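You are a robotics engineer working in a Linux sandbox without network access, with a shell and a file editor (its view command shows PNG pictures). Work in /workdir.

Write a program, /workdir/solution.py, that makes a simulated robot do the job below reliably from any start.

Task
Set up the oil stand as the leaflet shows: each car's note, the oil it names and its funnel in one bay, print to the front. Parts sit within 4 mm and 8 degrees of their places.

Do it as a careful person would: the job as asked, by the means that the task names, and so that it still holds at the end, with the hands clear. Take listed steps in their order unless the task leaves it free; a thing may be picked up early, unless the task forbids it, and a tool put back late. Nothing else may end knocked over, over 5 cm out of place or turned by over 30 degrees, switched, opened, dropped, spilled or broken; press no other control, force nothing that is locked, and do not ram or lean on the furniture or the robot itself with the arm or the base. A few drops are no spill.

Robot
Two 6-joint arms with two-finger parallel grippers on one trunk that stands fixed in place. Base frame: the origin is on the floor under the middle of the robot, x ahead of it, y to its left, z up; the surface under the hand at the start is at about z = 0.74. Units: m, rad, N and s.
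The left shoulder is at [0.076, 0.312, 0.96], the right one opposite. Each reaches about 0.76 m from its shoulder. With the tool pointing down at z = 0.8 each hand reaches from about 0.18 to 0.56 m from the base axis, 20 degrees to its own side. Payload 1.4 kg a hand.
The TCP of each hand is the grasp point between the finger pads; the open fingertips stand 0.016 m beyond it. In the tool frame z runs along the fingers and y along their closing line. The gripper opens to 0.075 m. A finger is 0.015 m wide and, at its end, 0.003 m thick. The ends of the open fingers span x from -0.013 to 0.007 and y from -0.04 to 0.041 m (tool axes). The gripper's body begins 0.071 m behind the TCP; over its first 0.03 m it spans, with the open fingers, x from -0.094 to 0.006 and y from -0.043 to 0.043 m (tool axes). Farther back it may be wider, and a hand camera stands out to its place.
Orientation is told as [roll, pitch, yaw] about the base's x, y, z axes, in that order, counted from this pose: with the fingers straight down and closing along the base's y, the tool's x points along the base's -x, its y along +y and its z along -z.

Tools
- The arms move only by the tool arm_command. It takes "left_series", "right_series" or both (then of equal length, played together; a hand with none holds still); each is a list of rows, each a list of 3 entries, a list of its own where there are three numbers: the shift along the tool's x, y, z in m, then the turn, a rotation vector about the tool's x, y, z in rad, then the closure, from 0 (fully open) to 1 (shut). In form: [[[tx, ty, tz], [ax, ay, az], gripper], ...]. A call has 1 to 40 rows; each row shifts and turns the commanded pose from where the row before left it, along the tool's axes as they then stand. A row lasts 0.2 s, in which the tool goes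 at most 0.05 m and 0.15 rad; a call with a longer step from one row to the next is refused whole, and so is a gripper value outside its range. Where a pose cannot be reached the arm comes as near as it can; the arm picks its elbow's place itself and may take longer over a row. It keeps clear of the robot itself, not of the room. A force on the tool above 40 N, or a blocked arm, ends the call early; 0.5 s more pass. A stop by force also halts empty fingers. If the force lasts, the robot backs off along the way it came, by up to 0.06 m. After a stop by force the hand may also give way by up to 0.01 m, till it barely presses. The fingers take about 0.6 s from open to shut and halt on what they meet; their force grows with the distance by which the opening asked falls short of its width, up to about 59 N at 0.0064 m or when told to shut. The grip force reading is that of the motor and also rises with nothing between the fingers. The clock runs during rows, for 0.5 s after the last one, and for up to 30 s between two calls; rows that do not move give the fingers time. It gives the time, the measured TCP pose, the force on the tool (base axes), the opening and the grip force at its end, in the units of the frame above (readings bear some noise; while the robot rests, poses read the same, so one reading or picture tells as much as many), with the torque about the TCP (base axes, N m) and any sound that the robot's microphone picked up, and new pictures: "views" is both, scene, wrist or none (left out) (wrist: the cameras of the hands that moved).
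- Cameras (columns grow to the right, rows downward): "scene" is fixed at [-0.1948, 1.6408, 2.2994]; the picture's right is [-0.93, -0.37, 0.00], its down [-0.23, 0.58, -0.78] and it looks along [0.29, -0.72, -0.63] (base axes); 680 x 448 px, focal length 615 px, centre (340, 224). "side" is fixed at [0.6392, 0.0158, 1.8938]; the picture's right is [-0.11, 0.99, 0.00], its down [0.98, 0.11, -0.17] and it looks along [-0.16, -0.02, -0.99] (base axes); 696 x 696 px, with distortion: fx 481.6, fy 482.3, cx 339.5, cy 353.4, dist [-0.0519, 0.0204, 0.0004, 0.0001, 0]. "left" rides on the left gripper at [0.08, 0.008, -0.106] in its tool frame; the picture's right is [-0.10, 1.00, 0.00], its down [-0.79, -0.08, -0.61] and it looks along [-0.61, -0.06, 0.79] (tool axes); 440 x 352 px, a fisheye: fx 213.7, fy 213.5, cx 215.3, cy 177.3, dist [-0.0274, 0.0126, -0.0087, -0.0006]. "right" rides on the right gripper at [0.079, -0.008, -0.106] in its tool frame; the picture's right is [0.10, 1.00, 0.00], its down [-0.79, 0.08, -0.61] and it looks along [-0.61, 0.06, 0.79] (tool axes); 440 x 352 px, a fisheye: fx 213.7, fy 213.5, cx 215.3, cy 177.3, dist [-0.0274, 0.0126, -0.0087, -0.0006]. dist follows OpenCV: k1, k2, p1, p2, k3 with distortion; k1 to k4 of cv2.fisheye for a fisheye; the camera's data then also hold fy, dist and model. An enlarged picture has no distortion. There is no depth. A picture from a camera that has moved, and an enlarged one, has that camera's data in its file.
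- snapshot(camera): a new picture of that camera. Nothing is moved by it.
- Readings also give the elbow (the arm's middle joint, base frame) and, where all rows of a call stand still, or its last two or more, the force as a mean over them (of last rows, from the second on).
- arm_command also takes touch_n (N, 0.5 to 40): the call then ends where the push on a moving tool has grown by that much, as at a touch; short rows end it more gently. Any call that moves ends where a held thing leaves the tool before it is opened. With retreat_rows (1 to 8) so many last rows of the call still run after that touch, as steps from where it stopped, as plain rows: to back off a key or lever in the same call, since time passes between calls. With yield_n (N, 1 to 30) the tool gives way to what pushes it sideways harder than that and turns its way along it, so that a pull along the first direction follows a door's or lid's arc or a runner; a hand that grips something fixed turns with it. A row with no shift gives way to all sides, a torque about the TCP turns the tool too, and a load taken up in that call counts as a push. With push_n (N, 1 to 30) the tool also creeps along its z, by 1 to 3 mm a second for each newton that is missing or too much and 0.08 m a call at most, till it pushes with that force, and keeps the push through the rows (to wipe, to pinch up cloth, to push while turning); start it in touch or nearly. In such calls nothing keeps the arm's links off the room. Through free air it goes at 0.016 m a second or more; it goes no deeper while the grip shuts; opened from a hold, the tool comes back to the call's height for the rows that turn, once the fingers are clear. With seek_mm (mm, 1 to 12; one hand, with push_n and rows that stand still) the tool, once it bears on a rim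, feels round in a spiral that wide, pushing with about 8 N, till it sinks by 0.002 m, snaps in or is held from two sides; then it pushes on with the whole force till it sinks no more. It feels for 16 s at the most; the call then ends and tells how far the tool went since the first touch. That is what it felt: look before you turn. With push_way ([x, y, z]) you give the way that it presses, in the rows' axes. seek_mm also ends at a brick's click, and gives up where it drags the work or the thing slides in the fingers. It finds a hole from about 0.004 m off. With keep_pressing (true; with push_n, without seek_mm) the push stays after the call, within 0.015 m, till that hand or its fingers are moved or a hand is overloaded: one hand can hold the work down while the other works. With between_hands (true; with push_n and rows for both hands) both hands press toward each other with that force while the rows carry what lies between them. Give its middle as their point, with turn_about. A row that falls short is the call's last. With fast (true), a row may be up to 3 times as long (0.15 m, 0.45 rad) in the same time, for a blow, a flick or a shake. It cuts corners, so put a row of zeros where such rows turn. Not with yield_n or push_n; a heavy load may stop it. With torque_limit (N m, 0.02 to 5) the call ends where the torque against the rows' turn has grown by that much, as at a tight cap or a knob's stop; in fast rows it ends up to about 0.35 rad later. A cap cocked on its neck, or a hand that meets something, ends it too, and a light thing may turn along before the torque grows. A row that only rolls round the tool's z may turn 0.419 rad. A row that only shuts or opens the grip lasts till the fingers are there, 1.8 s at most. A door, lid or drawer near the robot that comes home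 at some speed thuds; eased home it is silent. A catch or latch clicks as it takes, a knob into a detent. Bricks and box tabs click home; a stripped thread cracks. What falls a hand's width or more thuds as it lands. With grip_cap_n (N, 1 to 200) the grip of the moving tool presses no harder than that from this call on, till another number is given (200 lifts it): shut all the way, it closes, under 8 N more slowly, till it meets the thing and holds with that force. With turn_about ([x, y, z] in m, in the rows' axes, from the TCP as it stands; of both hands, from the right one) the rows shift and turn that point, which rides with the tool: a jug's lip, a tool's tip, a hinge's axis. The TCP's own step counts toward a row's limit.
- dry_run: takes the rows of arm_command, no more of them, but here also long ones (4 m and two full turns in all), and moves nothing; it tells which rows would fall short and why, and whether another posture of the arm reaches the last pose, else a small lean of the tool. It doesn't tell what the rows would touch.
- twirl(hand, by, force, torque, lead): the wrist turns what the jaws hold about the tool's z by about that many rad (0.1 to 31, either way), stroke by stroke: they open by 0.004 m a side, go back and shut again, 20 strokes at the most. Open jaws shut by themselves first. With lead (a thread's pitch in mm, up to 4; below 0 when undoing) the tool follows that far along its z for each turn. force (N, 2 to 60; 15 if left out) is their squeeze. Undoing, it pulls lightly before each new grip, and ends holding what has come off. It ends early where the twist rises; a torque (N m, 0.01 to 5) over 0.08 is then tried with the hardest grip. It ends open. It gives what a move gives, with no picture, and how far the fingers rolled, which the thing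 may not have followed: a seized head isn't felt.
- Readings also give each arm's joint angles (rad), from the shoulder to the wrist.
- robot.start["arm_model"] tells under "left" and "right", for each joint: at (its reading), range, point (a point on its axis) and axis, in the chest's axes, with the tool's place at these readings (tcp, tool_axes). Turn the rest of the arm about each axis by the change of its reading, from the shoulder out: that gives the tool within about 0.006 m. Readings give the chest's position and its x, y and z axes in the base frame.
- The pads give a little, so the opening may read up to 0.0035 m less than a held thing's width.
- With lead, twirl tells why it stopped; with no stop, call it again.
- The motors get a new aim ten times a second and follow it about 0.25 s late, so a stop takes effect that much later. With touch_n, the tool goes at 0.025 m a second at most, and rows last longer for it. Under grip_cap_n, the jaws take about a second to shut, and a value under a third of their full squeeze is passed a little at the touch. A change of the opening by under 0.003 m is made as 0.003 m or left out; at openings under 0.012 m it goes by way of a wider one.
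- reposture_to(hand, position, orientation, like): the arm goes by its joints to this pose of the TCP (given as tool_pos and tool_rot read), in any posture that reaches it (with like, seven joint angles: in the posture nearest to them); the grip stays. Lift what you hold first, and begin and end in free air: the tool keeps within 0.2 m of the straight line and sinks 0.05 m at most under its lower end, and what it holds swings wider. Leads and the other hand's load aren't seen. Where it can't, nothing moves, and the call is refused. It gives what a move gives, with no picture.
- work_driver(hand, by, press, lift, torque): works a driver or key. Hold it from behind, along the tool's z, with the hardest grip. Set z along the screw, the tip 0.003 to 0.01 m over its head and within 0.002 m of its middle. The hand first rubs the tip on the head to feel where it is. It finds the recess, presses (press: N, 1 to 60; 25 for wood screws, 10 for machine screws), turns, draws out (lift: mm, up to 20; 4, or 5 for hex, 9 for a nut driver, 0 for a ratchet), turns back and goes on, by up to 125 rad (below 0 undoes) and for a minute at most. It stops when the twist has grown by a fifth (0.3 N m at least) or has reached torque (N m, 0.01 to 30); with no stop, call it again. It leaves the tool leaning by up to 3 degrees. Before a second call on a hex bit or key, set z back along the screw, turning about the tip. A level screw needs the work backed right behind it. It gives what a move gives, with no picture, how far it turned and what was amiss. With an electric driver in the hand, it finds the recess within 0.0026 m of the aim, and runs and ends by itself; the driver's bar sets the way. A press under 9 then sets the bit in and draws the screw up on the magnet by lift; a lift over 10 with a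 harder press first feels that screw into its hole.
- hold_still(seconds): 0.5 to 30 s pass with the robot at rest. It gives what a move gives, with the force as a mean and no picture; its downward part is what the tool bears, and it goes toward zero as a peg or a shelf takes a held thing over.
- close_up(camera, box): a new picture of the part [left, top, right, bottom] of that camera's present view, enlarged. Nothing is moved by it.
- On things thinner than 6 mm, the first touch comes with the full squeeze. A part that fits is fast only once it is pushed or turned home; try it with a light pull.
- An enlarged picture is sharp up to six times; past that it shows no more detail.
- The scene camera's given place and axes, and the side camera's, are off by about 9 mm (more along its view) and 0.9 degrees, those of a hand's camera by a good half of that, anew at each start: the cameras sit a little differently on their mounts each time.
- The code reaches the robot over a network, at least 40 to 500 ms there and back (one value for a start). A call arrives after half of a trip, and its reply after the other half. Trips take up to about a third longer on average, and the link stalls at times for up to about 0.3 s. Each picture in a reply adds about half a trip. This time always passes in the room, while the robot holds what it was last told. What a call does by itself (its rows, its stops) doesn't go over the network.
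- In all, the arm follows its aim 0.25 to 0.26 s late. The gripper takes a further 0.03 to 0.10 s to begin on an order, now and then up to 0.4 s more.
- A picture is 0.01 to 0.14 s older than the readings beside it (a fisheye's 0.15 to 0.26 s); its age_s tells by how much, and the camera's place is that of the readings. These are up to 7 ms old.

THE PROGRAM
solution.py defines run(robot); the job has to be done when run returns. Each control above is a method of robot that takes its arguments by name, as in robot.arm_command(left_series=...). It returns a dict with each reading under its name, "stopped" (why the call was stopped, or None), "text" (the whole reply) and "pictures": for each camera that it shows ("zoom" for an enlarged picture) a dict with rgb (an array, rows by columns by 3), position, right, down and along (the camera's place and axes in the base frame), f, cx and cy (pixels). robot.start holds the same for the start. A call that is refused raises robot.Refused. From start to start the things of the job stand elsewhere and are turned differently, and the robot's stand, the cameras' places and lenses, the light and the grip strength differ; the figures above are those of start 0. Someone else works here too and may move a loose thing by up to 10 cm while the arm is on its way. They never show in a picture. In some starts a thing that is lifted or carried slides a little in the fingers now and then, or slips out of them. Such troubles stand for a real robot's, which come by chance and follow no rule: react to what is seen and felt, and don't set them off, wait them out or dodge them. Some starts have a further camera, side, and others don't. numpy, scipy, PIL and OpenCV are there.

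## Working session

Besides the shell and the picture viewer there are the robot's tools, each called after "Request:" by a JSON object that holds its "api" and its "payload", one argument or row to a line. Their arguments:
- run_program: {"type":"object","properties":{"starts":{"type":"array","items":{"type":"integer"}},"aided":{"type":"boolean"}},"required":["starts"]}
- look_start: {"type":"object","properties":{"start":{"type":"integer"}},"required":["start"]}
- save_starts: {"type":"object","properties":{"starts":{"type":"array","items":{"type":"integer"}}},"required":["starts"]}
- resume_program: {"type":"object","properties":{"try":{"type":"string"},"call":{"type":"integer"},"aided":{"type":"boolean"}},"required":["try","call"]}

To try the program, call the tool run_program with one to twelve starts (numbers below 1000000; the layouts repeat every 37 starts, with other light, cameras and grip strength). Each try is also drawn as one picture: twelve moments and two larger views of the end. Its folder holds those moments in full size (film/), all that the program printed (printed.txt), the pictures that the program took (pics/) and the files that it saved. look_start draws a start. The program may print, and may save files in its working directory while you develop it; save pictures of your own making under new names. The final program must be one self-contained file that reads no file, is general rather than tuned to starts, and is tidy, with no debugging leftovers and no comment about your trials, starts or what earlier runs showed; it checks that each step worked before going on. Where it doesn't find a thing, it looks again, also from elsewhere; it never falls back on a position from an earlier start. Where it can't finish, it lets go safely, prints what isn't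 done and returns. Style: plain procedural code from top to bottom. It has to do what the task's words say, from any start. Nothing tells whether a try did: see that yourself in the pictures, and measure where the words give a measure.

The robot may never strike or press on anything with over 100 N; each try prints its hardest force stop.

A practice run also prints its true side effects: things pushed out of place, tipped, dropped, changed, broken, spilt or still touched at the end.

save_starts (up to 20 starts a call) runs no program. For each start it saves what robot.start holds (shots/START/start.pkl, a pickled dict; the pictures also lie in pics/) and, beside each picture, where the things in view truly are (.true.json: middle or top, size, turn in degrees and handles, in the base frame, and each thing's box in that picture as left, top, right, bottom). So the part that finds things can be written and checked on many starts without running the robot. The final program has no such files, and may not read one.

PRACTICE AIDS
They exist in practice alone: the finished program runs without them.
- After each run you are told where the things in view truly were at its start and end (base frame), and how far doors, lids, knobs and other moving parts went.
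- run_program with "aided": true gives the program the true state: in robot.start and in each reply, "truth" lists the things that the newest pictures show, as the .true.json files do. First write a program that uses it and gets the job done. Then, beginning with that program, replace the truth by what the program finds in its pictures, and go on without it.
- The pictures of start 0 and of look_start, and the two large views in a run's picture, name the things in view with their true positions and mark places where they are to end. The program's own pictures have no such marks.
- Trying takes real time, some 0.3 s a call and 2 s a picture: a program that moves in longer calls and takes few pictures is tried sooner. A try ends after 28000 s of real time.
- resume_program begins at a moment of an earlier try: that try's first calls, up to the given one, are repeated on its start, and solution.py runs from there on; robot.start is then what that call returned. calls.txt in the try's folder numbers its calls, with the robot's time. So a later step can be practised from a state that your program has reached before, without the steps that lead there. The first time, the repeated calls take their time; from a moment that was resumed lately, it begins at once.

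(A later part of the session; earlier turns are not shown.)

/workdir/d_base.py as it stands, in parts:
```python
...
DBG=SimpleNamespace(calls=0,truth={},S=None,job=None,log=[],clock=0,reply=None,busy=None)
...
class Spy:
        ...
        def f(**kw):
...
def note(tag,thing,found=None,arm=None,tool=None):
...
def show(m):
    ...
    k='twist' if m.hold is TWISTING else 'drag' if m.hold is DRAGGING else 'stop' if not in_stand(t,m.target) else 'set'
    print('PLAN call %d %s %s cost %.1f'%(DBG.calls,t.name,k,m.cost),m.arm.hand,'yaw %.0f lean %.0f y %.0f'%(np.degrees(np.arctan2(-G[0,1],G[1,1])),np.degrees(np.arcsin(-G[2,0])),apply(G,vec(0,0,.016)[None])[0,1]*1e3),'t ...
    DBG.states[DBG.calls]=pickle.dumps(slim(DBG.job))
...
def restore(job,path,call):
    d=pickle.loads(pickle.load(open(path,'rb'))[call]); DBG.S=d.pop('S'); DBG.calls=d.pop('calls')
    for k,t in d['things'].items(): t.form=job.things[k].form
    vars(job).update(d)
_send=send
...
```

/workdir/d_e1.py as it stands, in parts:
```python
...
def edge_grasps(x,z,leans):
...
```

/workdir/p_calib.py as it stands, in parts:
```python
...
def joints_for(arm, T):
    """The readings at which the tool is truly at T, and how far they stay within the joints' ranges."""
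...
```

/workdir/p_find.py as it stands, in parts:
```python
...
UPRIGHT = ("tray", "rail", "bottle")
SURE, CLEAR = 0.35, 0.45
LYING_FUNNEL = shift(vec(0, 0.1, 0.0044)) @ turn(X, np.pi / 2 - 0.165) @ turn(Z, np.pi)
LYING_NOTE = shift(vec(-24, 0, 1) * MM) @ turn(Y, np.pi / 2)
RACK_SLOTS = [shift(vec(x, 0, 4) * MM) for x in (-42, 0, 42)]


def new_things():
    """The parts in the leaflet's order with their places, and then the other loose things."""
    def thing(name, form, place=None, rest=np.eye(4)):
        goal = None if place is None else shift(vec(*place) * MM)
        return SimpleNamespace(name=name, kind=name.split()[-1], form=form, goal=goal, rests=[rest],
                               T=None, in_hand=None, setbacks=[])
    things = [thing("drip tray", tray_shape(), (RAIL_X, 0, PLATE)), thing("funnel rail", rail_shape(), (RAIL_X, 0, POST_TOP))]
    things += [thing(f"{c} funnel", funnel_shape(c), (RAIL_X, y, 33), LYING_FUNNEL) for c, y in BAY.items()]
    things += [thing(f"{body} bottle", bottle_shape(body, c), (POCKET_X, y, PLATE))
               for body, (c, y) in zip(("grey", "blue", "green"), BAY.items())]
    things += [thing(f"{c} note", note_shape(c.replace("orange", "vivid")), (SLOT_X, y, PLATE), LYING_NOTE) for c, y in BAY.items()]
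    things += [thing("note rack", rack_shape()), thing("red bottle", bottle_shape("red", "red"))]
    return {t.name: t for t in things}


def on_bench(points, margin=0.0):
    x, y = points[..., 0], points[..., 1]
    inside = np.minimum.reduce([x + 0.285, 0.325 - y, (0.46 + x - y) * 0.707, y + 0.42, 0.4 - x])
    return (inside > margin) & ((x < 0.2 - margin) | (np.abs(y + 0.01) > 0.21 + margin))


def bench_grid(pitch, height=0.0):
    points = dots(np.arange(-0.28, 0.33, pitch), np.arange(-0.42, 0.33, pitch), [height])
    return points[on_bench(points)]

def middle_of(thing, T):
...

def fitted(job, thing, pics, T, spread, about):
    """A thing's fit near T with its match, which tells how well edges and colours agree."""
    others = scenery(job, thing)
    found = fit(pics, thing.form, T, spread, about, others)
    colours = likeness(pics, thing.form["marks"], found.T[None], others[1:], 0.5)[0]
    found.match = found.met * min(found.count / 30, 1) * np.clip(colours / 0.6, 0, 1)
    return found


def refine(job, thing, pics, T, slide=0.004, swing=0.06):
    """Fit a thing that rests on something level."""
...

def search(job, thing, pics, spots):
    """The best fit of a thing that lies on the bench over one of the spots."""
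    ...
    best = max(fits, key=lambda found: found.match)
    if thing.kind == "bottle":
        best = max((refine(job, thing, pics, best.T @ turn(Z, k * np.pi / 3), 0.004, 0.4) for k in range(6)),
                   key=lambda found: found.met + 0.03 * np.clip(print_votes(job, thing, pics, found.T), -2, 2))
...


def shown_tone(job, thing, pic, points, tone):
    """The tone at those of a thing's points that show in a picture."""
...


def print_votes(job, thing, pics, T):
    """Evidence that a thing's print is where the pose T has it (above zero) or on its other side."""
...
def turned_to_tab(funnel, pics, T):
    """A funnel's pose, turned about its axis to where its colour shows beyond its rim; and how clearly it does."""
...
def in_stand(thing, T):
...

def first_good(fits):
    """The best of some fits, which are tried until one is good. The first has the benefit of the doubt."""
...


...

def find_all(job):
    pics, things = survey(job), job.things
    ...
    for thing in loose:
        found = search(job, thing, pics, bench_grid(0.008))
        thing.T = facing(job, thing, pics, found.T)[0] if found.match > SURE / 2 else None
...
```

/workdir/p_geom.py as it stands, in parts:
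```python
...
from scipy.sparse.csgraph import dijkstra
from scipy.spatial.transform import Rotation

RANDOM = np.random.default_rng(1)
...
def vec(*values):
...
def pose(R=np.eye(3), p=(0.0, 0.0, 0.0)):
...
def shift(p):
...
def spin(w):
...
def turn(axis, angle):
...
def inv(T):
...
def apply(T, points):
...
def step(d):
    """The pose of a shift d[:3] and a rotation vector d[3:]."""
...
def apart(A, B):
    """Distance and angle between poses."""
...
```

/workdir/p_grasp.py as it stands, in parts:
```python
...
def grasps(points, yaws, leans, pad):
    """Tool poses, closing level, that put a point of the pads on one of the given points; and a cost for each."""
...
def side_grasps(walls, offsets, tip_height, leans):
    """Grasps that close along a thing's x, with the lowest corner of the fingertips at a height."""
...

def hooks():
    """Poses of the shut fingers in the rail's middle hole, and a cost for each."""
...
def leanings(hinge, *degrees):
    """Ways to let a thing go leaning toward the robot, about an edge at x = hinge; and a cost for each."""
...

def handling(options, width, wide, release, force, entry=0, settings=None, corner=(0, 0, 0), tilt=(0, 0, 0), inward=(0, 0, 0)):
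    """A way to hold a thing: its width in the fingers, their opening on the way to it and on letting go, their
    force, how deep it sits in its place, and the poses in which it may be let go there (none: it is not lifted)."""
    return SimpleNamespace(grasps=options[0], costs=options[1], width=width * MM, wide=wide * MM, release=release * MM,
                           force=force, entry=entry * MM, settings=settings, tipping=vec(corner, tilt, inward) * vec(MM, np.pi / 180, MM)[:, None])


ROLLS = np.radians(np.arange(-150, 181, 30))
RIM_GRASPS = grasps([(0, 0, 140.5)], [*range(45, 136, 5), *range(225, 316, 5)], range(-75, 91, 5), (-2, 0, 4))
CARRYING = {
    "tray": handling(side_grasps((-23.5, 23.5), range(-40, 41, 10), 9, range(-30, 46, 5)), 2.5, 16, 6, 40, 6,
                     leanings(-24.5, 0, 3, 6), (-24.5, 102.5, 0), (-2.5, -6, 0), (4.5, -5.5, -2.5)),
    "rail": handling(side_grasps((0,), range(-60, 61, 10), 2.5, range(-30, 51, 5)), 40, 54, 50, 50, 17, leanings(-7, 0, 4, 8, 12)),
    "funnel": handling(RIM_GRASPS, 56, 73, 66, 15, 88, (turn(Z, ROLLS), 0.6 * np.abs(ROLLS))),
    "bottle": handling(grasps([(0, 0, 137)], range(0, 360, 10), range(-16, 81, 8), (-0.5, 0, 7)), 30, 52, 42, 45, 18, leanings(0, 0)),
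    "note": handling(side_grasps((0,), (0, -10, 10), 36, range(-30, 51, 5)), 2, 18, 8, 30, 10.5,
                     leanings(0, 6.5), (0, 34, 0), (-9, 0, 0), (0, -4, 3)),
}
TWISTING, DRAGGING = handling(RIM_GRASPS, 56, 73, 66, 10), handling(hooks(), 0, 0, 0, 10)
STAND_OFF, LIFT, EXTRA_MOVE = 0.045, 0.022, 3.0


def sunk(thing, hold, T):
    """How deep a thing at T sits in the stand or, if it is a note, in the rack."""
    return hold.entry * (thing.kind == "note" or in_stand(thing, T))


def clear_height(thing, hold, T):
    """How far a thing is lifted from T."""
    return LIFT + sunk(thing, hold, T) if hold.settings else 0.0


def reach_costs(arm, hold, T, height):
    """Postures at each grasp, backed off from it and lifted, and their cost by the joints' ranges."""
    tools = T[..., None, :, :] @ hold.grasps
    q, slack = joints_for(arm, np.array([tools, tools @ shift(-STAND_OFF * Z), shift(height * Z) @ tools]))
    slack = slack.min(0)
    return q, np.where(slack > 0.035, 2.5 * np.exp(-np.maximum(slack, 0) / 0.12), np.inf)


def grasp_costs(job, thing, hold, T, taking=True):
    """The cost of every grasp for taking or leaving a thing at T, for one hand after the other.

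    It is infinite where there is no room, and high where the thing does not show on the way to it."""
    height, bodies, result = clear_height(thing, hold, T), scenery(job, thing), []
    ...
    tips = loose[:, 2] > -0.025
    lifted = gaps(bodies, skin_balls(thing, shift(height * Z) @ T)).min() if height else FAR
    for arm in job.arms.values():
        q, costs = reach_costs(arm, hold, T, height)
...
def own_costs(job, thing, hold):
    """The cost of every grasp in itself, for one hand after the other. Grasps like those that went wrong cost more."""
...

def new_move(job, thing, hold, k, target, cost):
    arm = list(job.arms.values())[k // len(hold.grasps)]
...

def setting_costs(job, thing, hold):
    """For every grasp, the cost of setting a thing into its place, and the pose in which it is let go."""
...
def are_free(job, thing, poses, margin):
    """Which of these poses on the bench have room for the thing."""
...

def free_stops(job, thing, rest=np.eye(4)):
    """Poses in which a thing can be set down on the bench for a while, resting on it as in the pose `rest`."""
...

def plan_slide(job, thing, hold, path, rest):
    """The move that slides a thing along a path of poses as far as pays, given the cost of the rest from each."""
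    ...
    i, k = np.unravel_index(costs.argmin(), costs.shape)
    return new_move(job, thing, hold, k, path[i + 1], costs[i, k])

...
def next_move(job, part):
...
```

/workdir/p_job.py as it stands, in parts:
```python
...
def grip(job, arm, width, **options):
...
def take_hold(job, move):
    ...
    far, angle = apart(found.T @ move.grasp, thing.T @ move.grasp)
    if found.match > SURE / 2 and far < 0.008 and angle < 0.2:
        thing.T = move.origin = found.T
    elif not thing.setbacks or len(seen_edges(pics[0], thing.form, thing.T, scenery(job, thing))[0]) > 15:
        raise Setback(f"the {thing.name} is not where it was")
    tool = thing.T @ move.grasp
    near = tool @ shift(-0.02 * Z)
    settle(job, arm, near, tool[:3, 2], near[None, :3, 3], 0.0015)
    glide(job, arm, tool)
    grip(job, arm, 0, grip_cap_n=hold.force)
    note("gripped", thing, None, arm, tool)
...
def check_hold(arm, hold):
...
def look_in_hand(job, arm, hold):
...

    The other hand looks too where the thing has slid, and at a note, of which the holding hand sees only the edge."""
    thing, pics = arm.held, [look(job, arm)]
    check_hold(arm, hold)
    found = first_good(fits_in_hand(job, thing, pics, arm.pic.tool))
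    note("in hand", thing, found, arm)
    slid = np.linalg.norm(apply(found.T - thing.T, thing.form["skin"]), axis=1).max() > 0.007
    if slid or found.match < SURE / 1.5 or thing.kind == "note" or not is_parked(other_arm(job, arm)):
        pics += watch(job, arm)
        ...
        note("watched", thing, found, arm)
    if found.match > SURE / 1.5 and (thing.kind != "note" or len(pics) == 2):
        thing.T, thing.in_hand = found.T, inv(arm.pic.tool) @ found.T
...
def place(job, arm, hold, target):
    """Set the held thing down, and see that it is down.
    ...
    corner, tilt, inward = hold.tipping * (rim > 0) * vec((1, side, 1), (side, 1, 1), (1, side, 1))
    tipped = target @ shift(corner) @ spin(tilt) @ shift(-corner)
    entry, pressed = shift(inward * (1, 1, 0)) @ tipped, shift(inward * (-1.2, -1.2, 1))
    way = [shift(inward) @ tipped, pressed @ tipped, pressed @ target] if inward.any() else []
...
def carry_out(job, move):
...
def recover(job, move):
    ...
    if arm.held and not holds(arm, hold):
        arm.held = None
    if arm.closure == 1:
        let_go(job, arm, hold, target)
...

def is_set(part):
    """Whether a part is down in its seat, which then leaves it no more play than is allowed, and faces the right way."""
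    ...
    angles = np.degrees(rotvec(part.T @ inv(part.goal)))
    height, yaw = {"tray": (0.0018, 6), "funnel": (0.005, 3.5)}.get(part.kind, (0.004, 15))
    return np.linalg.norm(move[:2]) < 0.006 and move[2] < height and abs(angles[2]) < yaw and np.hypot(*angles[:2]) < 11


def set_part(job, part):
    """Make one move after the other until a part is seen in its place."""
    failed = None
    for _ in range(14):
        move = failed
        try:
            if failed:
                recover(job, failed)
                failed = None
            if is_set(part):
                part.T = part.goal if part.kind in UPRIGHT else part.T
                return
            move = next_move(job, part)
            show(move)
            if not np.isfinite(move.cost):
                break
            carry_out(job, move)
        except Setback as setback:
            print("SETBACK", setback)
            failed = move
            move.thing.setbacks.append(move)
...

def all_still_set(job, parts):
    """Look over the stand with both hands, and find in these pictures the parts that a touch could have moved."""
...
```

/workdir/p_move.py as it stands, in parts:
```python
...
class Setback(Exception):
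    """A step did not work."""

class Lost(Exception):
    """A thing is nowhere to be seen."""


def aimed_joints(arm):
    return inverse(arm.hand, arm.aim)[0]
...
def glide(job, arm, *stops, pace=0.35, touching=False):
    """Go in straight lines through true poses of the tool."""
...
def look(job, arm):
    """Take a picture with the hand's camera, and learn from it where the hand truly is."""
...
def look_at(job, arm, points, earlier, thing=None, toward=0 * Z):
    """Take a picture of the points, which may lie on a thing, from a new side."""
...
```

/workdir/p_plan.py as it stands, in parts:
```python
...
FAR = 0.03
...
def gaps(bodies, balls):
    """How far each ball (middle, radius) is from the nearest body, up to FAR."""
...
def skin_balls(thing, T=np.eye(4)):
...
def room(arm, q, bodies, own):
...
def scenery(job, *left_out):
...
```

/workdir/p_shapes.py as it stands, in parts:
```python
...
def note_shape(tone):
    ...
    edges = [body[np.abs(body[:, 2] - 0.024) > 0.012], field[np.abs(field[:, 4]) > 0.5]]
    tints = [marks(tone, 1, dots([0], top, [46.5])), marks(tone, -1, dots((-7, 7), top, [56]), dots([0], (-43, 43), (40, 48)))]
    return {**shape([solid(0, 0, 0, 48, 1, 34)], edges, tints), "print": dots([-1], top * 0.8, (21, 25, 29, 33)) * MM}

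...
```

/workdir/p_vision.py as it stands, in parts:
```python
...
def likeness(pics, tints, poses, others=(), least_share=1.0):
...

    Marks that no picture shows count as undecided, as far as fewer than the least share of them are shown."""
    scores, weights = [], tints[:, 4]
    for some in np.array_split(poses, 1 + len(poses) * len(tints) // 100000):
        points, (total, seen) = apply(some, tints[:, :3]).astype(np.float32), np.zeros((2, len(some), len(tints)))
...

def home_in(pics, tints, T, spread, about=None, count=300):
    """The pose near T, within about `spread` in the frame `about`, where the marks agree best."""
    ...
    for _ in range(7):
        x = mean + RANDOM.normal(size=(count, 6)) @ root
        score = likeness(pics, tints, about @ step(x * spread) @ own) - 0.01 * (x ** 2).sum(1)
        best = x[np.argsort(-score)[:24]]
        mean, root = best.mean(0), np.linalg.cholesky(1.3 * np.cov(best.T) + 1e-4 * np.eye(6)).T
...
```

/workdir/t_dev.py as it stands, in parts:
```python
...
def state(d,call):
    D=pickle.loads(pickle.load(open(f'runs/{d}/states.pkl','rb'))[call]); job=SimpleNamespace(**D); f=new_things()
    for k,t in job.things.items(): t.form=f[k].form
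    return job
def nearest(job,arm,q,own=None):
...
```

```bash
cd /workdir && cat > t4e.py <<'E'
from t_edit import *
edit('p_geom.py',('from scipy.spatial.transform import Rotation','from scipy.spatial import ConvexHull\nfrom scipy.spatial.transform import Rotation'))
edit('p_shapes.py',('''    tints = [marks(tone, 1, dots([0], top, [46.5])), marks(tone, -1, dots((-7, 7), top, [56]), dots([0], (-43, 43), (40, 48)))]
''','''    tints = [marks(tone, 0.6, dots([0], top, [46])), marks(tone, 0.4, dots([0], top[::2], (3, 9))),
             marks(tone, -1, dots((-7, 7), top[::2], (-8, 56)), dots([0], (-43, 43), (2, 24, 46)))]
'''))
edit('p_vision.py',
('''def home_in(pics, tints, T, spread, about=None, count=300):''','''def home_in(pics, tints, T, spread, about=None, count=300, others=()):'''),
('''        x = mean + RANDOM.normal(size=(count, 6)) @ root
        score = likeness(pics, tints, about @ step(x * spread) @ own) - 0.01 * (x ** 2).sum(1)
''','''        x = np.vstack([mean, mean + RANDOM.normal(size=(count, 6)) @ root])
        score = likeness(pics, tints, about @ step(x * spread) @ own, others) - 0.01 * (x ** 2).sum(1)
'''),
('''    Marks that no picture shows count as undecided, as far as fewer than the least share of them are shown."""
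''','''    Marks that no picture shows count as undecided, as far as fewer than the least share of them are shown.
    The other bodies hide in all poses what they hide in the first."""
'''),
('''def home_in(''','''def evidence(pics, points, tones, others):
    """How much each point looks like each tone, from -0.5 to 0.5. Glare spoils some views, so the best two count more."""
    votes, seen = [], 0
    for pic in pics:
        uv = project(pic, points)
        free = sample(pic.free, uv) > 0
        free[free] = ~blocked(points[free], pic.T[:3, 3], others)
        votes.append(free * (np.clip(tone_of(pic, sample(pic.rgb, uv), tones[:, None, None]), 0, 1) - 0.5))
        seen = seen + free
    return (sum(votes) / np.maximum(seen, 2) + np.sort(votes, axis=0)[-2:].mean(0)) / 2


def home_in('''))
edit('p_move.py',('''class Lost(Exception):
    """A thing is nowhere to be seen."""


''',''))
swap('p_find.py','LYING_FUNNEL =','def on_bench','''LYING_FUNNEL = shift(vec(0, 0.1, 0.0044)) @ turn(X, np.pi / 2 - 0.165) @ turn(Z, np.pi)
RACK_SLOTS = shift(dots((-42, 0, 42), [0], [4]) * MM)
ABOUT_FACE = turn(Z, (0, np.pi))

# The ways in which a thing can rest on the bench, the usual one first.
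RESTS = {
    "funnel": LYING_FUNNEL @ turn(Z, np.radians(range(0, 360, 15))),
    "bottle": np.concatenate([[np.eye(4)], shift(0.021 * Z) @ turn(Y, np.pi / 2) @ ABOUT_FACE,
                              shift(0.029 * Z) @ turn(X, np.pi / 2) @ ABOUT_FACE]),
    "note": shift(vec(-24, 0, 1) * MM) @ turn(Y, np.pi / 2) @ ABOUT_FACE,
}


def new_things():
    """The parts in the leaflet's order with their places, and then the other loose things."""
    def thing(name, form, place=None, bay=None):
        kind, goal = name.split()[-1], None if place is None else shift(vec(*place) * MM)
        return SimpleNamespace(name=name, kind=kind, bay=bay, form=form, goal=goal, rests=RESTS.get(kind, np.eye(4)[None]),
                               T=None, in_hand=None, fallen=False, setbacks=[])
    things = [thing("drip tray", tray_shape(), (RAIL_X, 0, PLATE)), thing("funnel rail", rail_shape(), (RAIL_X, 0, POST_TOP))]
    things += [thing(f"{c} funnel", funnel_shape(c), (RAIL_X, y, 33), c) for c, y in BAY.items()]
    things += [thing(f"{body} bottle", bottle_shape(body, c), (POCKET_X, y, PLATE), c)
               for body, (c, y) in zip(("grey", "blue", "green"), BAY.items())]
    things += [thing(f"{c} note", note_shape(c.replace("orange", "vivid")), (SLOT_X, y, PLATE), c) for c, y in BAY.items()]
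    things += [thing("note rack", rack_shape()), thing("red bottle", bottle_shape("red", "red"), bay="orange")]
    return {t.name: t for t in things}


''')
edit('p_find.py',('''    others = scenery(job, thing)
    found = fit(pics, thing.form, T, spread, about, others)
''','''    others = scenery(job, thing)
    if thing.fallen:
        pics = sorted(pics, key=lambda pic: -likeness([pic], thing.form["marks"], T[None], others[1:])[0])[:3]
    found = fit(pics, thing.form, T, spread, about, others)
'''))
swap('p_find.py','def search(','    if thing.kind == "bottle":\n        best','''def search(job, thing, pics):
    """The best fit of a thing that rests on the bench in its usual way."""
    tints, rest, spots, fits = thing.form["marks"], thing.rests[0], bench_grid(0.008), []
    spots = spots[gaps(scenery(job, thing)[1:], np.insert(spots + 0.005 * Z, 3, 0, axis=1)) > 0]
    core = tints[np.argsort(np.linalg.norm(apply(rest, tints[:, :3])[:, :2], axis=1) + (tints[:, 4] < 0))[:8]]
    near = spots[np.argsort(-likeness(pics, core, shift(spots) @ rest))[:220]]
    poses = (shift(near)[:, None] @ turn(Z, np.arange(0, 2 * np.pi, np.pi / 15)) @ rest).reshape(-1, 4, 4)
    score = likeness(pics, tints[::len(tints) // 40 + 1], poses)
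    for _ in range(3):
        T = poses[score.argmax()]
        score[np.linalg.norm(middle_of(thing, poses) - middle_of(thing, T), axis=1) < 0.03] = -1
        T = home_in(pics, tints, T, vec(0.007, 0.007, 0, 0, 0, 0.2), shift(middle_of(thing, T)), 120)
        fits.append(refine(job, thing, pics, T, 0.006, 0.3))
        if fits[-1].match > 0.45:
            break
    best = max(fits, key=lambda found: found.match)
''')
edit('p_find.py',('''def shown_tone(''','''def likely_poses(job, thing, pics):
    """Poses of any slant near the thing's last place, the best first, that agree with the colours seen in that room."""
    tints, hull = thing.form["marks"], thing.form["skin"][ConvexHull(thing.form["skin"]).vertices[::2]]
    pitch, size, count = 0.005, vec(72, 72, 36).astype(int), 20000
    corner = middle_of(thing, thing.T) * (1, 1, 0) - pitch * size * (0.5, 0.5, 0) + 0.001 * Z
    spots = corner + pitch * dots(*map(range, size))
    alike = [apply(t.T, t.form["skin"]) for t in job.things.values() if t.bay and t.bay == thing.bay and t is not thing and t.T is not None]
    tones, layer = np.unique(tints[:, 3], return_inverse=True)
    votes = evidence([blot(pic, alike) for pic in pics], spots.reshape(-1, size[2], 3), tones, scenery(job, thing)[1:])
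    volume = np.pad(votes.reshape(-1, *size), ((0, 0), (1, 1), (1, 1), (1, 1)))

    mark = RANDOM.choice(np.flatnonzero(tints[:, 4] > 0), count)
    picks = np.array([RANDOM.choice(len(spots), count, p=odds / odds.sum()) for odds in np.exp(12 * votes).reshape(len(tones), -1)])
    rests = np.where(RANDOM.random((count, 1, 1)) < 0.3, np.eye(4), thing.rests[RANDOM.integers(len(thing.rests), size=count)])
    slants = spin(RANDOM.normal(size=(count, 3)) * RANDOM.uniform(0, 0.5, (count, 1))) @ pose(rests[:, :3, :3])
    poses = shift(spots[picks[layer[mark], range(count)]]) @ turn(Z, RANDOM.uniform(0, 2 * np.pi, count)) @ slants @ shift(-tints[mark, :3])
    middle = shift(hull.mean(0))
    scale = np.repeat((1, 2 / np.linalg.norm(hull - hull.mean(0), axis=1).max()), 3)
    for width, tries, keep in ((0, 1, 400), (8, 30, 200), (6, 30, 120), (5, 30, 80), (4, 30, 80), (3, 30, 80), (2, 30, 80)):
        noise = RANDOM.normal(size=(len(poses), tries, 6)) * np.linspace(0, width * MM, tries)[:, None] * scale
        trials = poses[:, None] @ middle @ step(noise) @ inv(middle)
        trials[..., 2, 3] = np.maximum(trials[..., 2, 3], -(trials[..., 2, :3] @ hull.T).min(-1))
        cells = np.clip(np.rint((apply(trials, tints[:, :3]) - corner) / pitch + 1).astype(int), 0, size + 1)
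        score = volume[(layer, *np.moveaxis(cells, -1, 0))] @ tints[:, 4]
        best = np.argsort(-score.max(1))[:keep]
        poses = trials[best, score[best].argmax(1)]
    return poses


def search_fallen(job, thing, pics):
    """The best fit of a thing that has come to rest anyhow, near its last place."""
    poses, fits, skin = likely_poses(job, thing, pics), [], thing.form["skin"][::5]
    while len(poses) and len(fits) < 10:
        T = poses[0]
        poses = poses[np.linalg.norm(apply(poses - T, skin), axis=-1).max(1) > 0.012]
        for U in T @ turn(Z, np.arange(4 if thing.kind == "bottle" and len(fits) < 8 else 1) * np.pi / 2):
            for _ in range(2):
                found = fitted(job, thing, pics, U, vec(0.005, 0.005, 0.005, 0.2, 0.2, 0.2), shift(middle_of(thing, U)))
                U = found.T
            found.match *= 1 if gaps(scenery(job, thing), skin_balls(thing, U)).min() < 0.005 else 0.3
            fits.append(found)
    return max(fits, key=lambda found: found.match * found.count ** 0.3)


def shown_tone('''))
swap('p_find.py','def first_good(','def find_all','''def first_good(thing, fits):
    """The best of some fits, which are tried until one is good. The first has the benefit of the doubt."""
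    best, merit = None, -1
    for found in fits:
        score = found.met ** 2 * found.match * (1.5 if best is None else 1)
        if score > merit:
            best, merit = found, score
        if best.met > 0.75 and best.match > SURE or thing.kind == "note" and best.met > 0.5 and best.count > 30:
            break
    return best


def measure(job, thing, pics, T):
    """Fit a thing that is at rest near T."""
    about, spread, others = shift(middle_of(thing, T)), vec(0.004, 0.004, 1e-4, 1e-3, 1e-3, 0.06), scenery(job, thing)[1:]
    if thing.fallen or in_stand(thing, T):
        spread = vec(0.003, 0.003, 0.003, 0.04, 0.04, 0.06)
    guesses = (home_in(pics, thing.form["marks"], T, k * spread, about, others=others) if k else T for k in (0, 1, 4))
    return first_good(thing, (fitted(job, thing, pics, guess, spread, about) for guess in guesses))


def fits_in_hand(job, thing, pics, tool):
    """Fits of a held thing: first as it sat in the fingers, then as if it had slid down or turned in them."""
    yield fitted(job, thing, pics, thing.T, vec(0.0015, 0.0004, 0.0015, 0.015, 0.04, 0.015), tool)
    spread, others = vec(0.004, 0.0006, 0.004, 0.02, 0.07, 0.02), scenery(job, thing)[1:]
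    loose = spread * vec(1, 1, 1, 3.5, 1, 3.5) if thing.kind in ("bottle", "funnel") else spread
    for drop, widening in ((0, 0), (0.004, 1), (0.008, 3), (0.012, 1), (0.02, 1))[:3 if thing.kind == "note" else 5]:
        about, T = shift(-drop * Z) @ [tool, thing.T]
        T = home_in(pics, thing.form["marks"], T, widening * spread, about, others=others) if widening else T
        yield fitted(job, thing, pics, fitted(job, thing, pics, T, loose, about).T, loose, about)


def seats_for(job, thing):
    """The places that are made for a thing."""
    slots = job.things["note rack"].T @ RACK_SLOTS if thing.kind == "note" else []
    return [] if thing.goal is None else [thing.goal, *slots]


def seat_fits(job, thing, pics):
    return [refine(job, thing, pics, T, 0.002, 0.02) for T in seats_for(job, thing)]


def righted(job, note, pics, T):
    """Of the four poses in which a note fills the room that it has at T, the one whose print is seen best.

    Where that does not tell, it is the one that is turned the least from the last."""
    middle = shift(0.024 * Z)
    poses = T @ middle @ spin(np.pi * np.eye(4)[:, :3]) @ inv(middle)
    fits = [fitted(job, note, pics, U, vec(0.002, 0.003, 0.003, 0.02, 0.02, 0.02), U @ middle) for U in poses]
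    return max(fits, key=lambda found: (found.met - 0.3) * found.count - 8 * apart(found.T, note.T)[1]).T


def facing(job, thing, pics, T):
    """A pose like T in which the thing's tab or print is on the side where it shows; and how clearly it does.

    Of the two like poses of a thing that has neither, it is the one nearer to its pose in the stand."""
    if thing.kind == "funnel":
        return turned_to_tab(thing, pics, T)
    if thing.kind == "note" and thing.fallen:
        T = righted(job, thing, pics, T)
        return T, abs(print_votes(job, thing, pics, T)) + 0.15
    if "print" in thing.form:
        votes = print_votes(job, thing, pics, T)
        return (T @ turn(Z, np.pi), -votes) if votes < -0.2 else (T, votes)
    return T @ turn(Z, np.pi * (T[0, 0] < 0)), 1.0


def has_stayed(thing, T):
    return thing.T is not None and np.linalg.norm(middle_of(thing, T) - middle_of(thing, thing.T)) < 0.004


def best_fit(job, thing, pics, anyhow):
    """A thing's fit where it was, or else at a usual rest or, if that is asked for, lying anyhow."""
    fits = [] if thing.T is None else [measure(job, thing, pics, thing.T)]
    if fits and fits[0].match > SURE and (has_stayed(thing, fits[0].T) or not anyhow):
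        return fits[0]
    fits += seat_fits(job, thing, pics) + ([] if thing.kind == "note" else [search(job, thing, pics)])
    best = max(fits, key=lambda found: found.match * (1.3 if has_stayed(thing, found.T) else 1))
    if anyhow and thing.T is not None and len(pics) > 1:
        found = search_fallen(job, thing, pics)
        if found.match > best.match * (1.5 if has_stayed(thing, best.T) else 1.05):
            best, thing.fallen = found, thing.fallen or found.match > SURE
    return best


def find(job, thing, pics):
    """Find a thing in these pictures and, as long as that is not sure, in new ones from other sides."""
    pics = list(pics)
    for looks in range(9):
        found = best_fit(job, thing, pics, thing.fallen or looks > 2)
        note("find", thing, found)
        job.searching, toward = found.match < SURE - 0.01 * looks, 0 * Z
        if found.match > SURE / 2:
            points, stayed = apply(found.T, thing.form["skin"][::5]), has_stayed(thing, found.T)
            views = (0 if stayed else 1) + (1 if thing.fallen else 0) - 0.15 * looks
            sure = not job.searching and sum(in_view(pic, pic.T, points).mean() for pic in pics) >= views
            T, clear = facing(job, thing, pics, found.T)
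            if thing.kind == "funnel":
                points, toward = apply(found.T, hoop(*disc(142, 38)) * MM), found.T[:3, 2]
            if sure and (clear > CLEAR - 0.05 * looks or stayed and thing.kind in UPRIGHT):
                T = measure(job, thing, pics, T).T if thing.kind == "funnel" or thing.fallen else T
                thing.T = T if thing.kind == "funnel" else shift(-min(lowest(thing, T), 0) * Z) @ T
                return
        else:
            points = bench_grid(0.04, 0.03)
            if thing.T is not None and looks < 6:
                points = points[np.argsort(np.linalg.norm(points - middle_of(thing, thing.T), axis=1))[:16 + 6 * looks]]
        side = points[:, 1].mean() - job.trunk[1, 3] + (0.1 if looks % 2 else -0.1)
        pics.append(look_at(job, job.arms["left" if side > 0 else "right"], points, pics, thing, toward))
    raise Setback(f"the {thing.name} is not to be found")


''')
edit('p_find.py',('search(job, thing, pics, bench_grid(0.008))','search(job, thing, pics)'),
('''def fitted(''','''def lowest(thing, T):
    return apply(T, thing.form["skin"])[:, 2].min()


def fitted('''))

edit('p_grasp.py',('''def hooks():''','''def edge_grasps(yaw):
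    """Grasps of a note by two opposite edges, with the fingertips on the bench if it lies there on either face."""
    poses, costs = side_grasps((0,), (-12, 0, 12), 0, range(-45, 46, 5))
    return np.concatenate([inv(turn(Z, yaw) @ rest) @ poses for rest in RESTS["note"]]), np.tile(costs, 2) + 0.5


def hooks():'''),
('''def handling(options, width, wide, release, force, entry=0, settings=None, corner=(0, 0, 0), tilt=(0, 0, 0), inward=(0, 0, 0)):
    """A way to hold a thing: its width in the fingers, their opening on the way to it and on letting go, their
    force, how deep it sits in its place, and the poses in which it may be let go there (none: it is not lifted)."""
    return SimpleNamespace(grasps=options[0], costs=options[1], width=width * MM, wide=wide * MM, release=release * MM,
                           force=force, entry=entry * MM, settings=settings, tipping=vec(corner, tilt, inward) * vec(MM, np.pi / 180, MM)[:, None])
''','''def handling(options, width, wide, release, force, entry=0, settings=None, tipping=np.zeros((3, 3)), press=0):
    """A way to hold a thing: its width in the fingers, their opening on the way to it and on letting go, their
    force, how deep it sits in its place, and the poses in which it may be let go there (none: it is not lifted).
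    It is tipped about a corner by some degrees and enters some way inward. The fingers may press on past the grasp."""
    return SimpleNamespace(grasps=options[0], costs=options[1], width=width * MM, wide=wide * MM, release=release * MM,
                           force=force, entry=entry * MM, settings=settings, press=press * MM,
                           tipping=vec(*tipping) * vec(MM, np.pi / 180, MM)[:, None])
'''))
swap('p_grasp.py','ROLLS =','def clear_height','''ROLLS = np.radians(np.arange(-150, 181, 30))
INTO_HOLE = 88, (turn(Z, ROLLS), 0.6 * np.abs(ROLLS))
INTO_POCKET = 18, leanings(0, 0)
INTO_SLOT = 10.5, leanings(0, 6.5), ((0, 34, 0), (-9, 0, 0), (0, -4, 3))
RIM_GRASPS = grasps([(0, 0, 140.5)], [*range(45, 136, 5), *range(225, 316, 5)], range(-75, 91, 5), (-2, 0, 4))
TAB_GRASPS = grasps([(0, -5, 140.5)], [*range(-25, 26, 10), *range(155, 206, 10)], range(-80, 91, 10), (-2, 0, 4))
CARRYING = {
    "tray": handling(side_grasps((-23.5, 23.5), range(-40, 41, 10), 9, range(-30, 46, 5)), 2.5, 16, 6, 40, 6,
                     leanings(-24.5, 0, 3, 6), ((-24.5, 102.5, 0), (-2.5, -6, 0), (4.5, -5.5, -2.5))),
    "rail": handling(side_grasps((0,), range(-60, 61, 10), 2.5, range(-30, 51, 5)), 40, 54, 50, 50, 17, leanings(-7, 0, 4, 8, 12)),
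    "funnel": handling(RIM_GRASPS, 56, 73, 66, 15, *INTO_HOLE),
    "bottle": handling(grasps([(0, 0, 137)], range(0, 360, 10), range(-16, 81, 8), (-0.5, 0, 7)), 30, 52, 42, 45, *INTO_POCKET),
    "note": handling(side_grasps((0,), (0, -10, 10), 36, range(-30, 51, 5)), 2, 18, 8, 30, *INTO_SLOT),
}
# Further ways to hold a thing that has fallen.
SALVAGING = {
    "funnel": [handling((TAB_GRASPS[0], TAB_GRASPS[1] + 0.7), 66, 75, 75, 15, *INTO_HOLE)],
    "bottle": [handling(grasps([(0, 0, 137)], range(0, 360, 15), (-90, -75, -60, -45, 90), (-0.5, 0, 7)), 30, 52, 42, 45, *INTO_POCKET)],
    "note": [handling(edge_grasps(np.pi / 2), 68, 75, 75, 8, *INTO_SLOT, 3), handling(edge_grasps(0), 48, 62, 58, 8, *INTO_SLOT, 3)],
}
TWISTING, DRAGGING = handling(RIM_GRASPS, 56, 73, 66, 10), handling(hooks(), 0, 0, 0, 10)
STAND_OFF, LIFT, EXTRA_MOVE = 0.045, 0.022, 3.0


def sunk(thing, hold, T):
    """How deep a thing at T may sit in the stand or in the rack."""
    return hold.entry * (lowest(thing, T) > 0.002 and abs(T[2, 2]) > 0.7)


''')
swap('p_grasp.py','def reach_costs(','def grasp_costs','''def reach_costs(arm, hold, T, height):
    """Postures at each grasp, backed off from it and lifted, and their cost by the joints' ranges."""
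    tools, balls = T[..., None, :, :] @ hold.grasps, hand_balls(hold.width)
    balls = balls[ConvexHull(balls[:, :3]).vertices]
    ok = (tools[..., 2, :3] @ balls[:, :3].T - balls[:, 3]).min(-1) + tools[..., 2, 3] > -0.002
    q, slack, tools = np.zeros((3, *ok.shape, 6)), np.zeros((3, *ok.shape)), tools[ok]
    q[:, ok], slack[:, ok] = joints_for(arm, np.array([tools, tools @ shift(-STAND_OFF * Z), shift(height * Z) @ tools]))
    slack = slack.min(0)
    return q, np.where(slack > 0.035, 2.5 * np.exp(-np.maximum(slack, 0) / 0.12), np.inf)


''')
edit('p_grasp.py',('''    lifted = gaps(bodies, skin_balls(thing, shift(height * Z) @ T)).min() if height else FAR
''','''    lifted = max(gaps(bodies, skin_balls(thing, shift(height * Z) @ T)).min(), 0.001) if height else FAR
'''))
swap('p_grasp.py','def new_move(','def setting_costs','''def new_move(job, thing, ways, k, target, cost):
    hold, arm, grasp = [(hold, arm, grasp) for hold in ways for arm in job.arms.values() for grasp in hold.grasps][k]
    return SimpleNamespace(thing=thing, hold=hold, arm=arm, grasp=grasp, origin=thing.T, target=target, cost=cost, unseen=False)


''')
swap('p_grasp.py','def free_stops(','def plan_slide','''def free_stops(job, thing):
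    """Poses in which a thing can be set down for a while, the handiest first.

    They are its free slots if it is a note, and spots on the bench, where it rests as usual or as it now does."""
    stops = np.zeros((0, 4, 4))
    if thing.kind == "note":
        notes = [(t.T, t.form["solids"]) for t in job.things.values() if t.kind == "note" and t is not thing]
        stops = np.array([T @ U for T in seats_for(job, thing) for U in ABOUT_FACE if gaps(notes, skin_balls(thing, T)).min() > 0.005])
    spots = bench_grid(0.045)
    spots = spots[(spots[:, 0] < 0.12) & (spots[:, 1] > -0.3)]
    spots = spots[np.argsort(np.linalg.norm(spots - HANDY, axis=1))]
    rests = thing.rests[np.unique([0, (thing.rests[:, 2, :3] @ thing.T[2, :3]).argmax()])]
    rests = shift(-middle_of(thing, rests) * (1, 1, 0)) @ rests
    poses = (shift(spots)[:, None, None] @ turn(Z, np.arange(0, 2 * np.pi, np.pi / 6))[:, None] @ rests).reshape(-1, 4, 4)
    return np.concatenate([stops.reshape(-1, 4, 4), poses[are_free(job, thing, poses, 0.02)]])


def resting_place(job, arm, hold, origin):
    """Where the held thing can be put down as it now sits in the fingers: where it came from, or else near by."""
    thing, hand = arm.held, list(job.arms).index(arm.hand)
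    as_held = SimpleNamespace(**{**vars(hold), "grasps": inv(thing.in_hand)[None]})
    poses = np.concatenate([[origin], free_stops(job, thing)])
    costs = reach_costs(arm, as_held, poses, LIFT)[1][:, 0] + 5 * apart(poses, origin)[0]
    return next((T for T in poses[np.argsort(costs)[:40]] if grasp_costs(job, thing, as_held, T, False)[hand] < 2), origin)


def cheapest_chain(here, via, there, own):
    """From the costs of all grasps here, at each stop, there and in themselves: the cost of the cheapest way
    by one to four stops, its first grasp, and its stops."""
    onward, choices = there + own, []
    for _ in range(4):
        from_stop = via + onward
        by_stop = own + via + EXTRA_MOVE + from_stop.min(1)[:, None]
        choices.append((by_stop.argmin(0), from_stop.argmin(1), onward < there + own))
        onward = np.minimum(there + own, by_stop.min(0))
    total = here + by_stop.min(0)
    k, chain = total.argmin(), []
    for stop_for, grasp_at, goes_on in choices[::-1]:
        chain.append(stop_for[k])
        k = grasp_at[chain[-1]]
        if not goes_on[k]:
            break
    return total.min(), total.argmin(), chain


def plan_carry(job, thing, later=None):
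    """The next move of a thing on its way to its place. Its cost is infinite where there is no way.

    If no grasp serves for the whole way, it goes by way of stops. With `later`, the job as it
    will stand at the thing's turn, it is only brought to a stop from which it can go on then."""
    def costs_at(scene, T):
        return np.concatenate([grasp_costs(scene, thing, hold, T) for hold in ways])

    ways = [CARRYING[thing.kind], *(SALVAGING.get(thing.kind, []) if thing.fallen else [])]
    here, own = costs_at(job, thing.T), np.concatenate([own_costs(job, thing, hold) for hold in ways])
    there, settings = (np.concatenate(column) for column in zip(*[setting_costs(later or job, thing, hold) for hold in ways]))
    direct = here + own + there + (np.inf if later else 0)
    stops = free_stops(job, thing)[:700000 // len(own)] if direct.min() > EXTRA_MOVE + 1 else []
    if len(stops):
        via = np.hstack([reach_costs(arm, hold, stops, LIFT)[1] for hold in ways for arm in job.arms.values()])
        via += 1.5 * np.linalg.norm(middle_of(thing, stops)[:, :2] - HANDY[:2], axis=1)[:, None]
        checked = set()
        for _ in range(80):
            cost, k, chain = cheapest_chain(here, via, there, own)
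            if cost >= direct.min():
                break
            if checked.issuperset(chain):
                return new_move(job, thing, ways, k, stops[chain[0]], cost)
            for stop in set(chain) - checked:
                for scene in filter(None, (job, later)):
                    via[stop] = np.maximum(via[stop], costs_at(scene, stops[stop]))
                checked.add(stop)
    k = direct.argmin()
    return new_move(job, thing, ways, k, settings[k], direct[k])


''')
edit('p_grasp.py',('new_move(job, thing, hold, k, path[i + 1]','new_move(job, thing, [hold], k, path[i + 1]'),
('STAND_OFF, LIFT, EXTRA_MOVE = 0.045, 0.022, 3.0','STAND_OFF, LIFT, EXTRA_MOVE, HANDY = 0.045, 0.022, 3.0, vec(-0.17, 0, 0)'))

edit('p_job.py',
('''    if found.match > SURE / 2 and far < 0.008 and angle < 0.2:
        thing.T = move.origin = found.T
    elif not thing.setbacks or len(seen_edges(pics[0], thing.form, thing.T, scenery(job, thing))[0]) > 15:
        raise Setback(f"the {thing.name} is not where it was")
''','''    found_again = any(last.unseen and has_stayed(thing, last.origin) for last in thing.setbacks[-1:])
    if found.match > SURE / 2 and far < 0.008 and angle < 0.2:
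        thing.T = move.origin = found.T
    elif found.match > SURE or not found_again:
        move.unseen = True
        raise Setback(f"the {thing.name} is not where it was")
'''),
('''    glide(job, arm, tool)
    grip(job, arm, 0, grip_cap_n=hold.force)''','''    glide(job, arm, tool @ shift(hold.press * Z), touching=hold.press > 0)
    grip(job, arm, 0, grip_cap_n=hold.force)'''),
('''    The other hand looks too where the thing has slid, and at a note, of which the holding hand sees only the edge."""
    thing, pics = arm.held, [look(job, arm)]
    check_hold(arm, hold)
    found = first_good(fits_in_hand(job, thing, pics, arm.pic.tool))
''','''    The other hand looks too where the thing has slid, and at a note of which the holding hand sees only the edge."""
    thing, pics, edge_on = arm.held, [look(job, arm)], hold is CARRYING["note"]
    check_hold(arm, hold)
    found = first_good(thing, fits_in_hand(job, thing, pics, arm.pic.tool))
'''),
('''or thing.kind == "note" or not is_parked''','''or edge_on or not is_parked'''),
('''        found = first_good(fits_in_hand(job, thing, pics, arm.pic.tool))
        note("watched"''','''        found = first_good(thing, fits_in_hand(job, thing, pics, arm.pic.tool))
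        note("watched"'''),
('''(thing.kind != "note" or len(pics) == 2)''','''(len(pics) == 2 or not edge_on)'''),
('''    tipped = target @ shift(corner) @ spin(tilt) @ shift(-corner)
''','''    tipped, inward = target @ shift(corner) @ spin(tilt) @ shift(-corner), target[:3, :3].round() @ inward
'''),
('''        arm.held = None
    if arm.closure == 1:''','''        arm.held, thing.fallen = None, True
    if arm.closure == 1:'''),
('''    height, yaw = {"tray": (0.0018, 6), "funnel": (0.005, 3.5)}.get(part.kind, (0.004, 15))
    return np.linalg.norm(move[:2]) < 0.006 and move[2] < height and abs(angles[2]) < yaw and np.hypot(*angles[:2]) < 11
''','''    height, limits = {"tray": (0.0018, (5, 5, 6)), "funnel": (0.005, (9, 9, 3.5)), "note": (0.004, (7, 18, 15))}.get(part.kind, (0.004, (8, 8, 15)))
    return np.linalg.norm(move[:2]) < 0.006 and move[2] < height and (np.abs(angles) < limits).all()
'''))
swap('p_job.py','def set_part(','def all_still_set','''def set_part(job, part):
    """Make one move after the other until a part is seen in its place."""
    for _ in range(16):
        if is_set(part):
            part.T = part.goal if part.kind in UPRIGHT else part.T
            return
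        move = next_move(job, part)
        show(move)
        if not np.isfinite(move.cost):
            break
        try:
            carry_out(job, move)
        except Setback as setback:
            print("SETBACK", setback)
            move.thing.setbacks.append(move)
            insist(recover, job, move)
    raise Setback(f"the {part.name} could not be set")


''')
edit('p_job.py',('''def is_set(''','''def insist(action, *arguments):
    """Do something, and after a setback once or twice more."""
    for _ in range(2):
        try:
            return action(*arguments)
        except Setback as setback:
            print("SETBACK", setback)
    return action(*arguments)


def is_set('''))
edit('d_base.py',("    for k,t in d['things'].items(): t.form=job.things[k].form\n","    for k,t in d['things'].items(): t.form=job.things[k].form; t.rests=job.things[k].rests; t.bay=job.things[k].bay; t.fallen=getattr(t,'fallen',False)\n"),
("print('PLAN call %d %s %s cost %.1f'%(DBG.calls,t.name,k,m.cost)","print('PLAN call %d %s %s w%.0f cost %.1f'%(DBG.calls,t.name,k,m.hold.width*1e3,m.cost)"))
edit('t_dev.py',("    for k,t in job.things.items(): t.form=f[k].form\n","    for k,t in job.things.items(): t.form=f[k].form; t.rests=f[k].rests; t.bay=f[k].bay; t.fallen=getattr(t,'fallen',False)\n"))
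edit('t13.py',('first_good(fits','first_good(th,fits'))
E
python t4e.py && cat > t17.py <<'E'
def desc(t,f): return 'm %.2f met %.2f n %d at %s tilt %.0f yaw %.0f'%(f.match,f.met,f.count,cen(t,f.T),np.degrees(np.arccos(f.T[2,2])),(np.degrees(np.arctan2(f.T[1,1],f.T[0,1])))%360-180)
for d,nm,a,b in (('028_start10','orange note',466,481),('029_start10','blue note',436,702),('030_start48','drip tray',43,76),('027_start10','blue note',476,478),('027_start1','blue note',504,507)):
    E=[e for e in load(d) if e[0]=='find' and e[1]==nm and a<=e[4].n<=b]
    job=scene(E[0][5]); t=job.things[nm]; t.fallen=True; print(d,nm,E[0][6],'last',cen(t,t.T))
    pics=list({e[4].n:e[4] for e in E}.values())
    for n in (2,3,4,6):
        if n>len(pics): break
        t0=time.time(); f=best_fit(job,t,pics[:n],True); f.T,c=facing(job,t,pics[:n],f.T)
        print('  ',n,desc(t,f),'clear %.2f'%c,'%.0fs'%(time.time()-t0))
E
./mk t17.py
```

```text
028_start10 orange note true [-101.5   73.     7. ] yaw -78 tilt 102 last [-64.2  75.3  65. ]
   2 m 0.76 met 0.84 n 55 at [-34.3 -59.5  74. ] tilt 102 yaw -85 clear 0.87 5s
   3 m 0.36 met 0.78 n 69 at [-40.9 -61.8  92.3] tilt 90 yaw -91 clear 1.41 5s
   4 m 0.54 met 0.57 n 80 at [-35.6 -43.6  76.5] tilt 65 yaw -88 clear 1.09 5s
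   6 m 0.37 met 0.43 n 242 at [-99.3  85.3  17.6] tilt 109 yaw -83 clear 2.78 8s
029_start10 blue note true [-70.5 190.   36. ] yaw -92 tilt 17 last [-65.2 158.  117.9]
   2 m 0.52 met 0.69 n 108 at [-71.5 193.3  30.9] tilt 20 yaw -93 clear 0.76 7s
   3 m 0.44 met 0.50 n 252 at [-57.  195.   38.6] tilt 42 yaw -94 clear 0.75 9s
   4 m 0.43 met 0.65 n 256 at [-70.4 190.5  36.7] tilt 16 yaw -93 clear 1.43 11s
   6 m 0.53 met 0.53 n 230 at [-74.3 190.6  37.9] tilt 20 yaw -91 clear 2.11 12s
030_start48 drip tray true [-98.5 -14.   15. ] yaw -90 tilt 15 last [-41.1 -17.1  87.1]
   2 m 0.67 met 0.67 n 379 at [-98.8 -14.1  15.7] tilt 14 yaw -90 clear 1.00 7s
   3 m 0.71 met 0.71 n 537 at [-98.7 -13.9  15.9] tilt 14 yaw -90 clear 1.00 9s
   4 m 0.68 met 0.68 n 587 at [-98.8 -14.1  15.7] tilt 15 yaw -90 clear 1.00 12s
   6 m 0.71 met 0.71 n 536 at [-98.6 -14.1  15.8] tilt 15 yaw -90 clear 1.00 15s
027_start10 blue note true [-97.5   7.    7. ] yaw -89 tilt 105 last [-63.6  -3.5  31. ]
   2 m 0.92 met 0.92 n 127 at [-97.1   7.1   7.2] tilt 105 yaw -90 clear 1.33 4s
027_start1 blue note true [-107.5  -31.     1. ] yaw -90 tilt 90 last [-62.7  -0.6  67.7]
   2 m 0.99 met 0.99 n 94 at [-107.7  -30.9    1. ] tilt 90 yaw -90 clear 1.30 6s
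```

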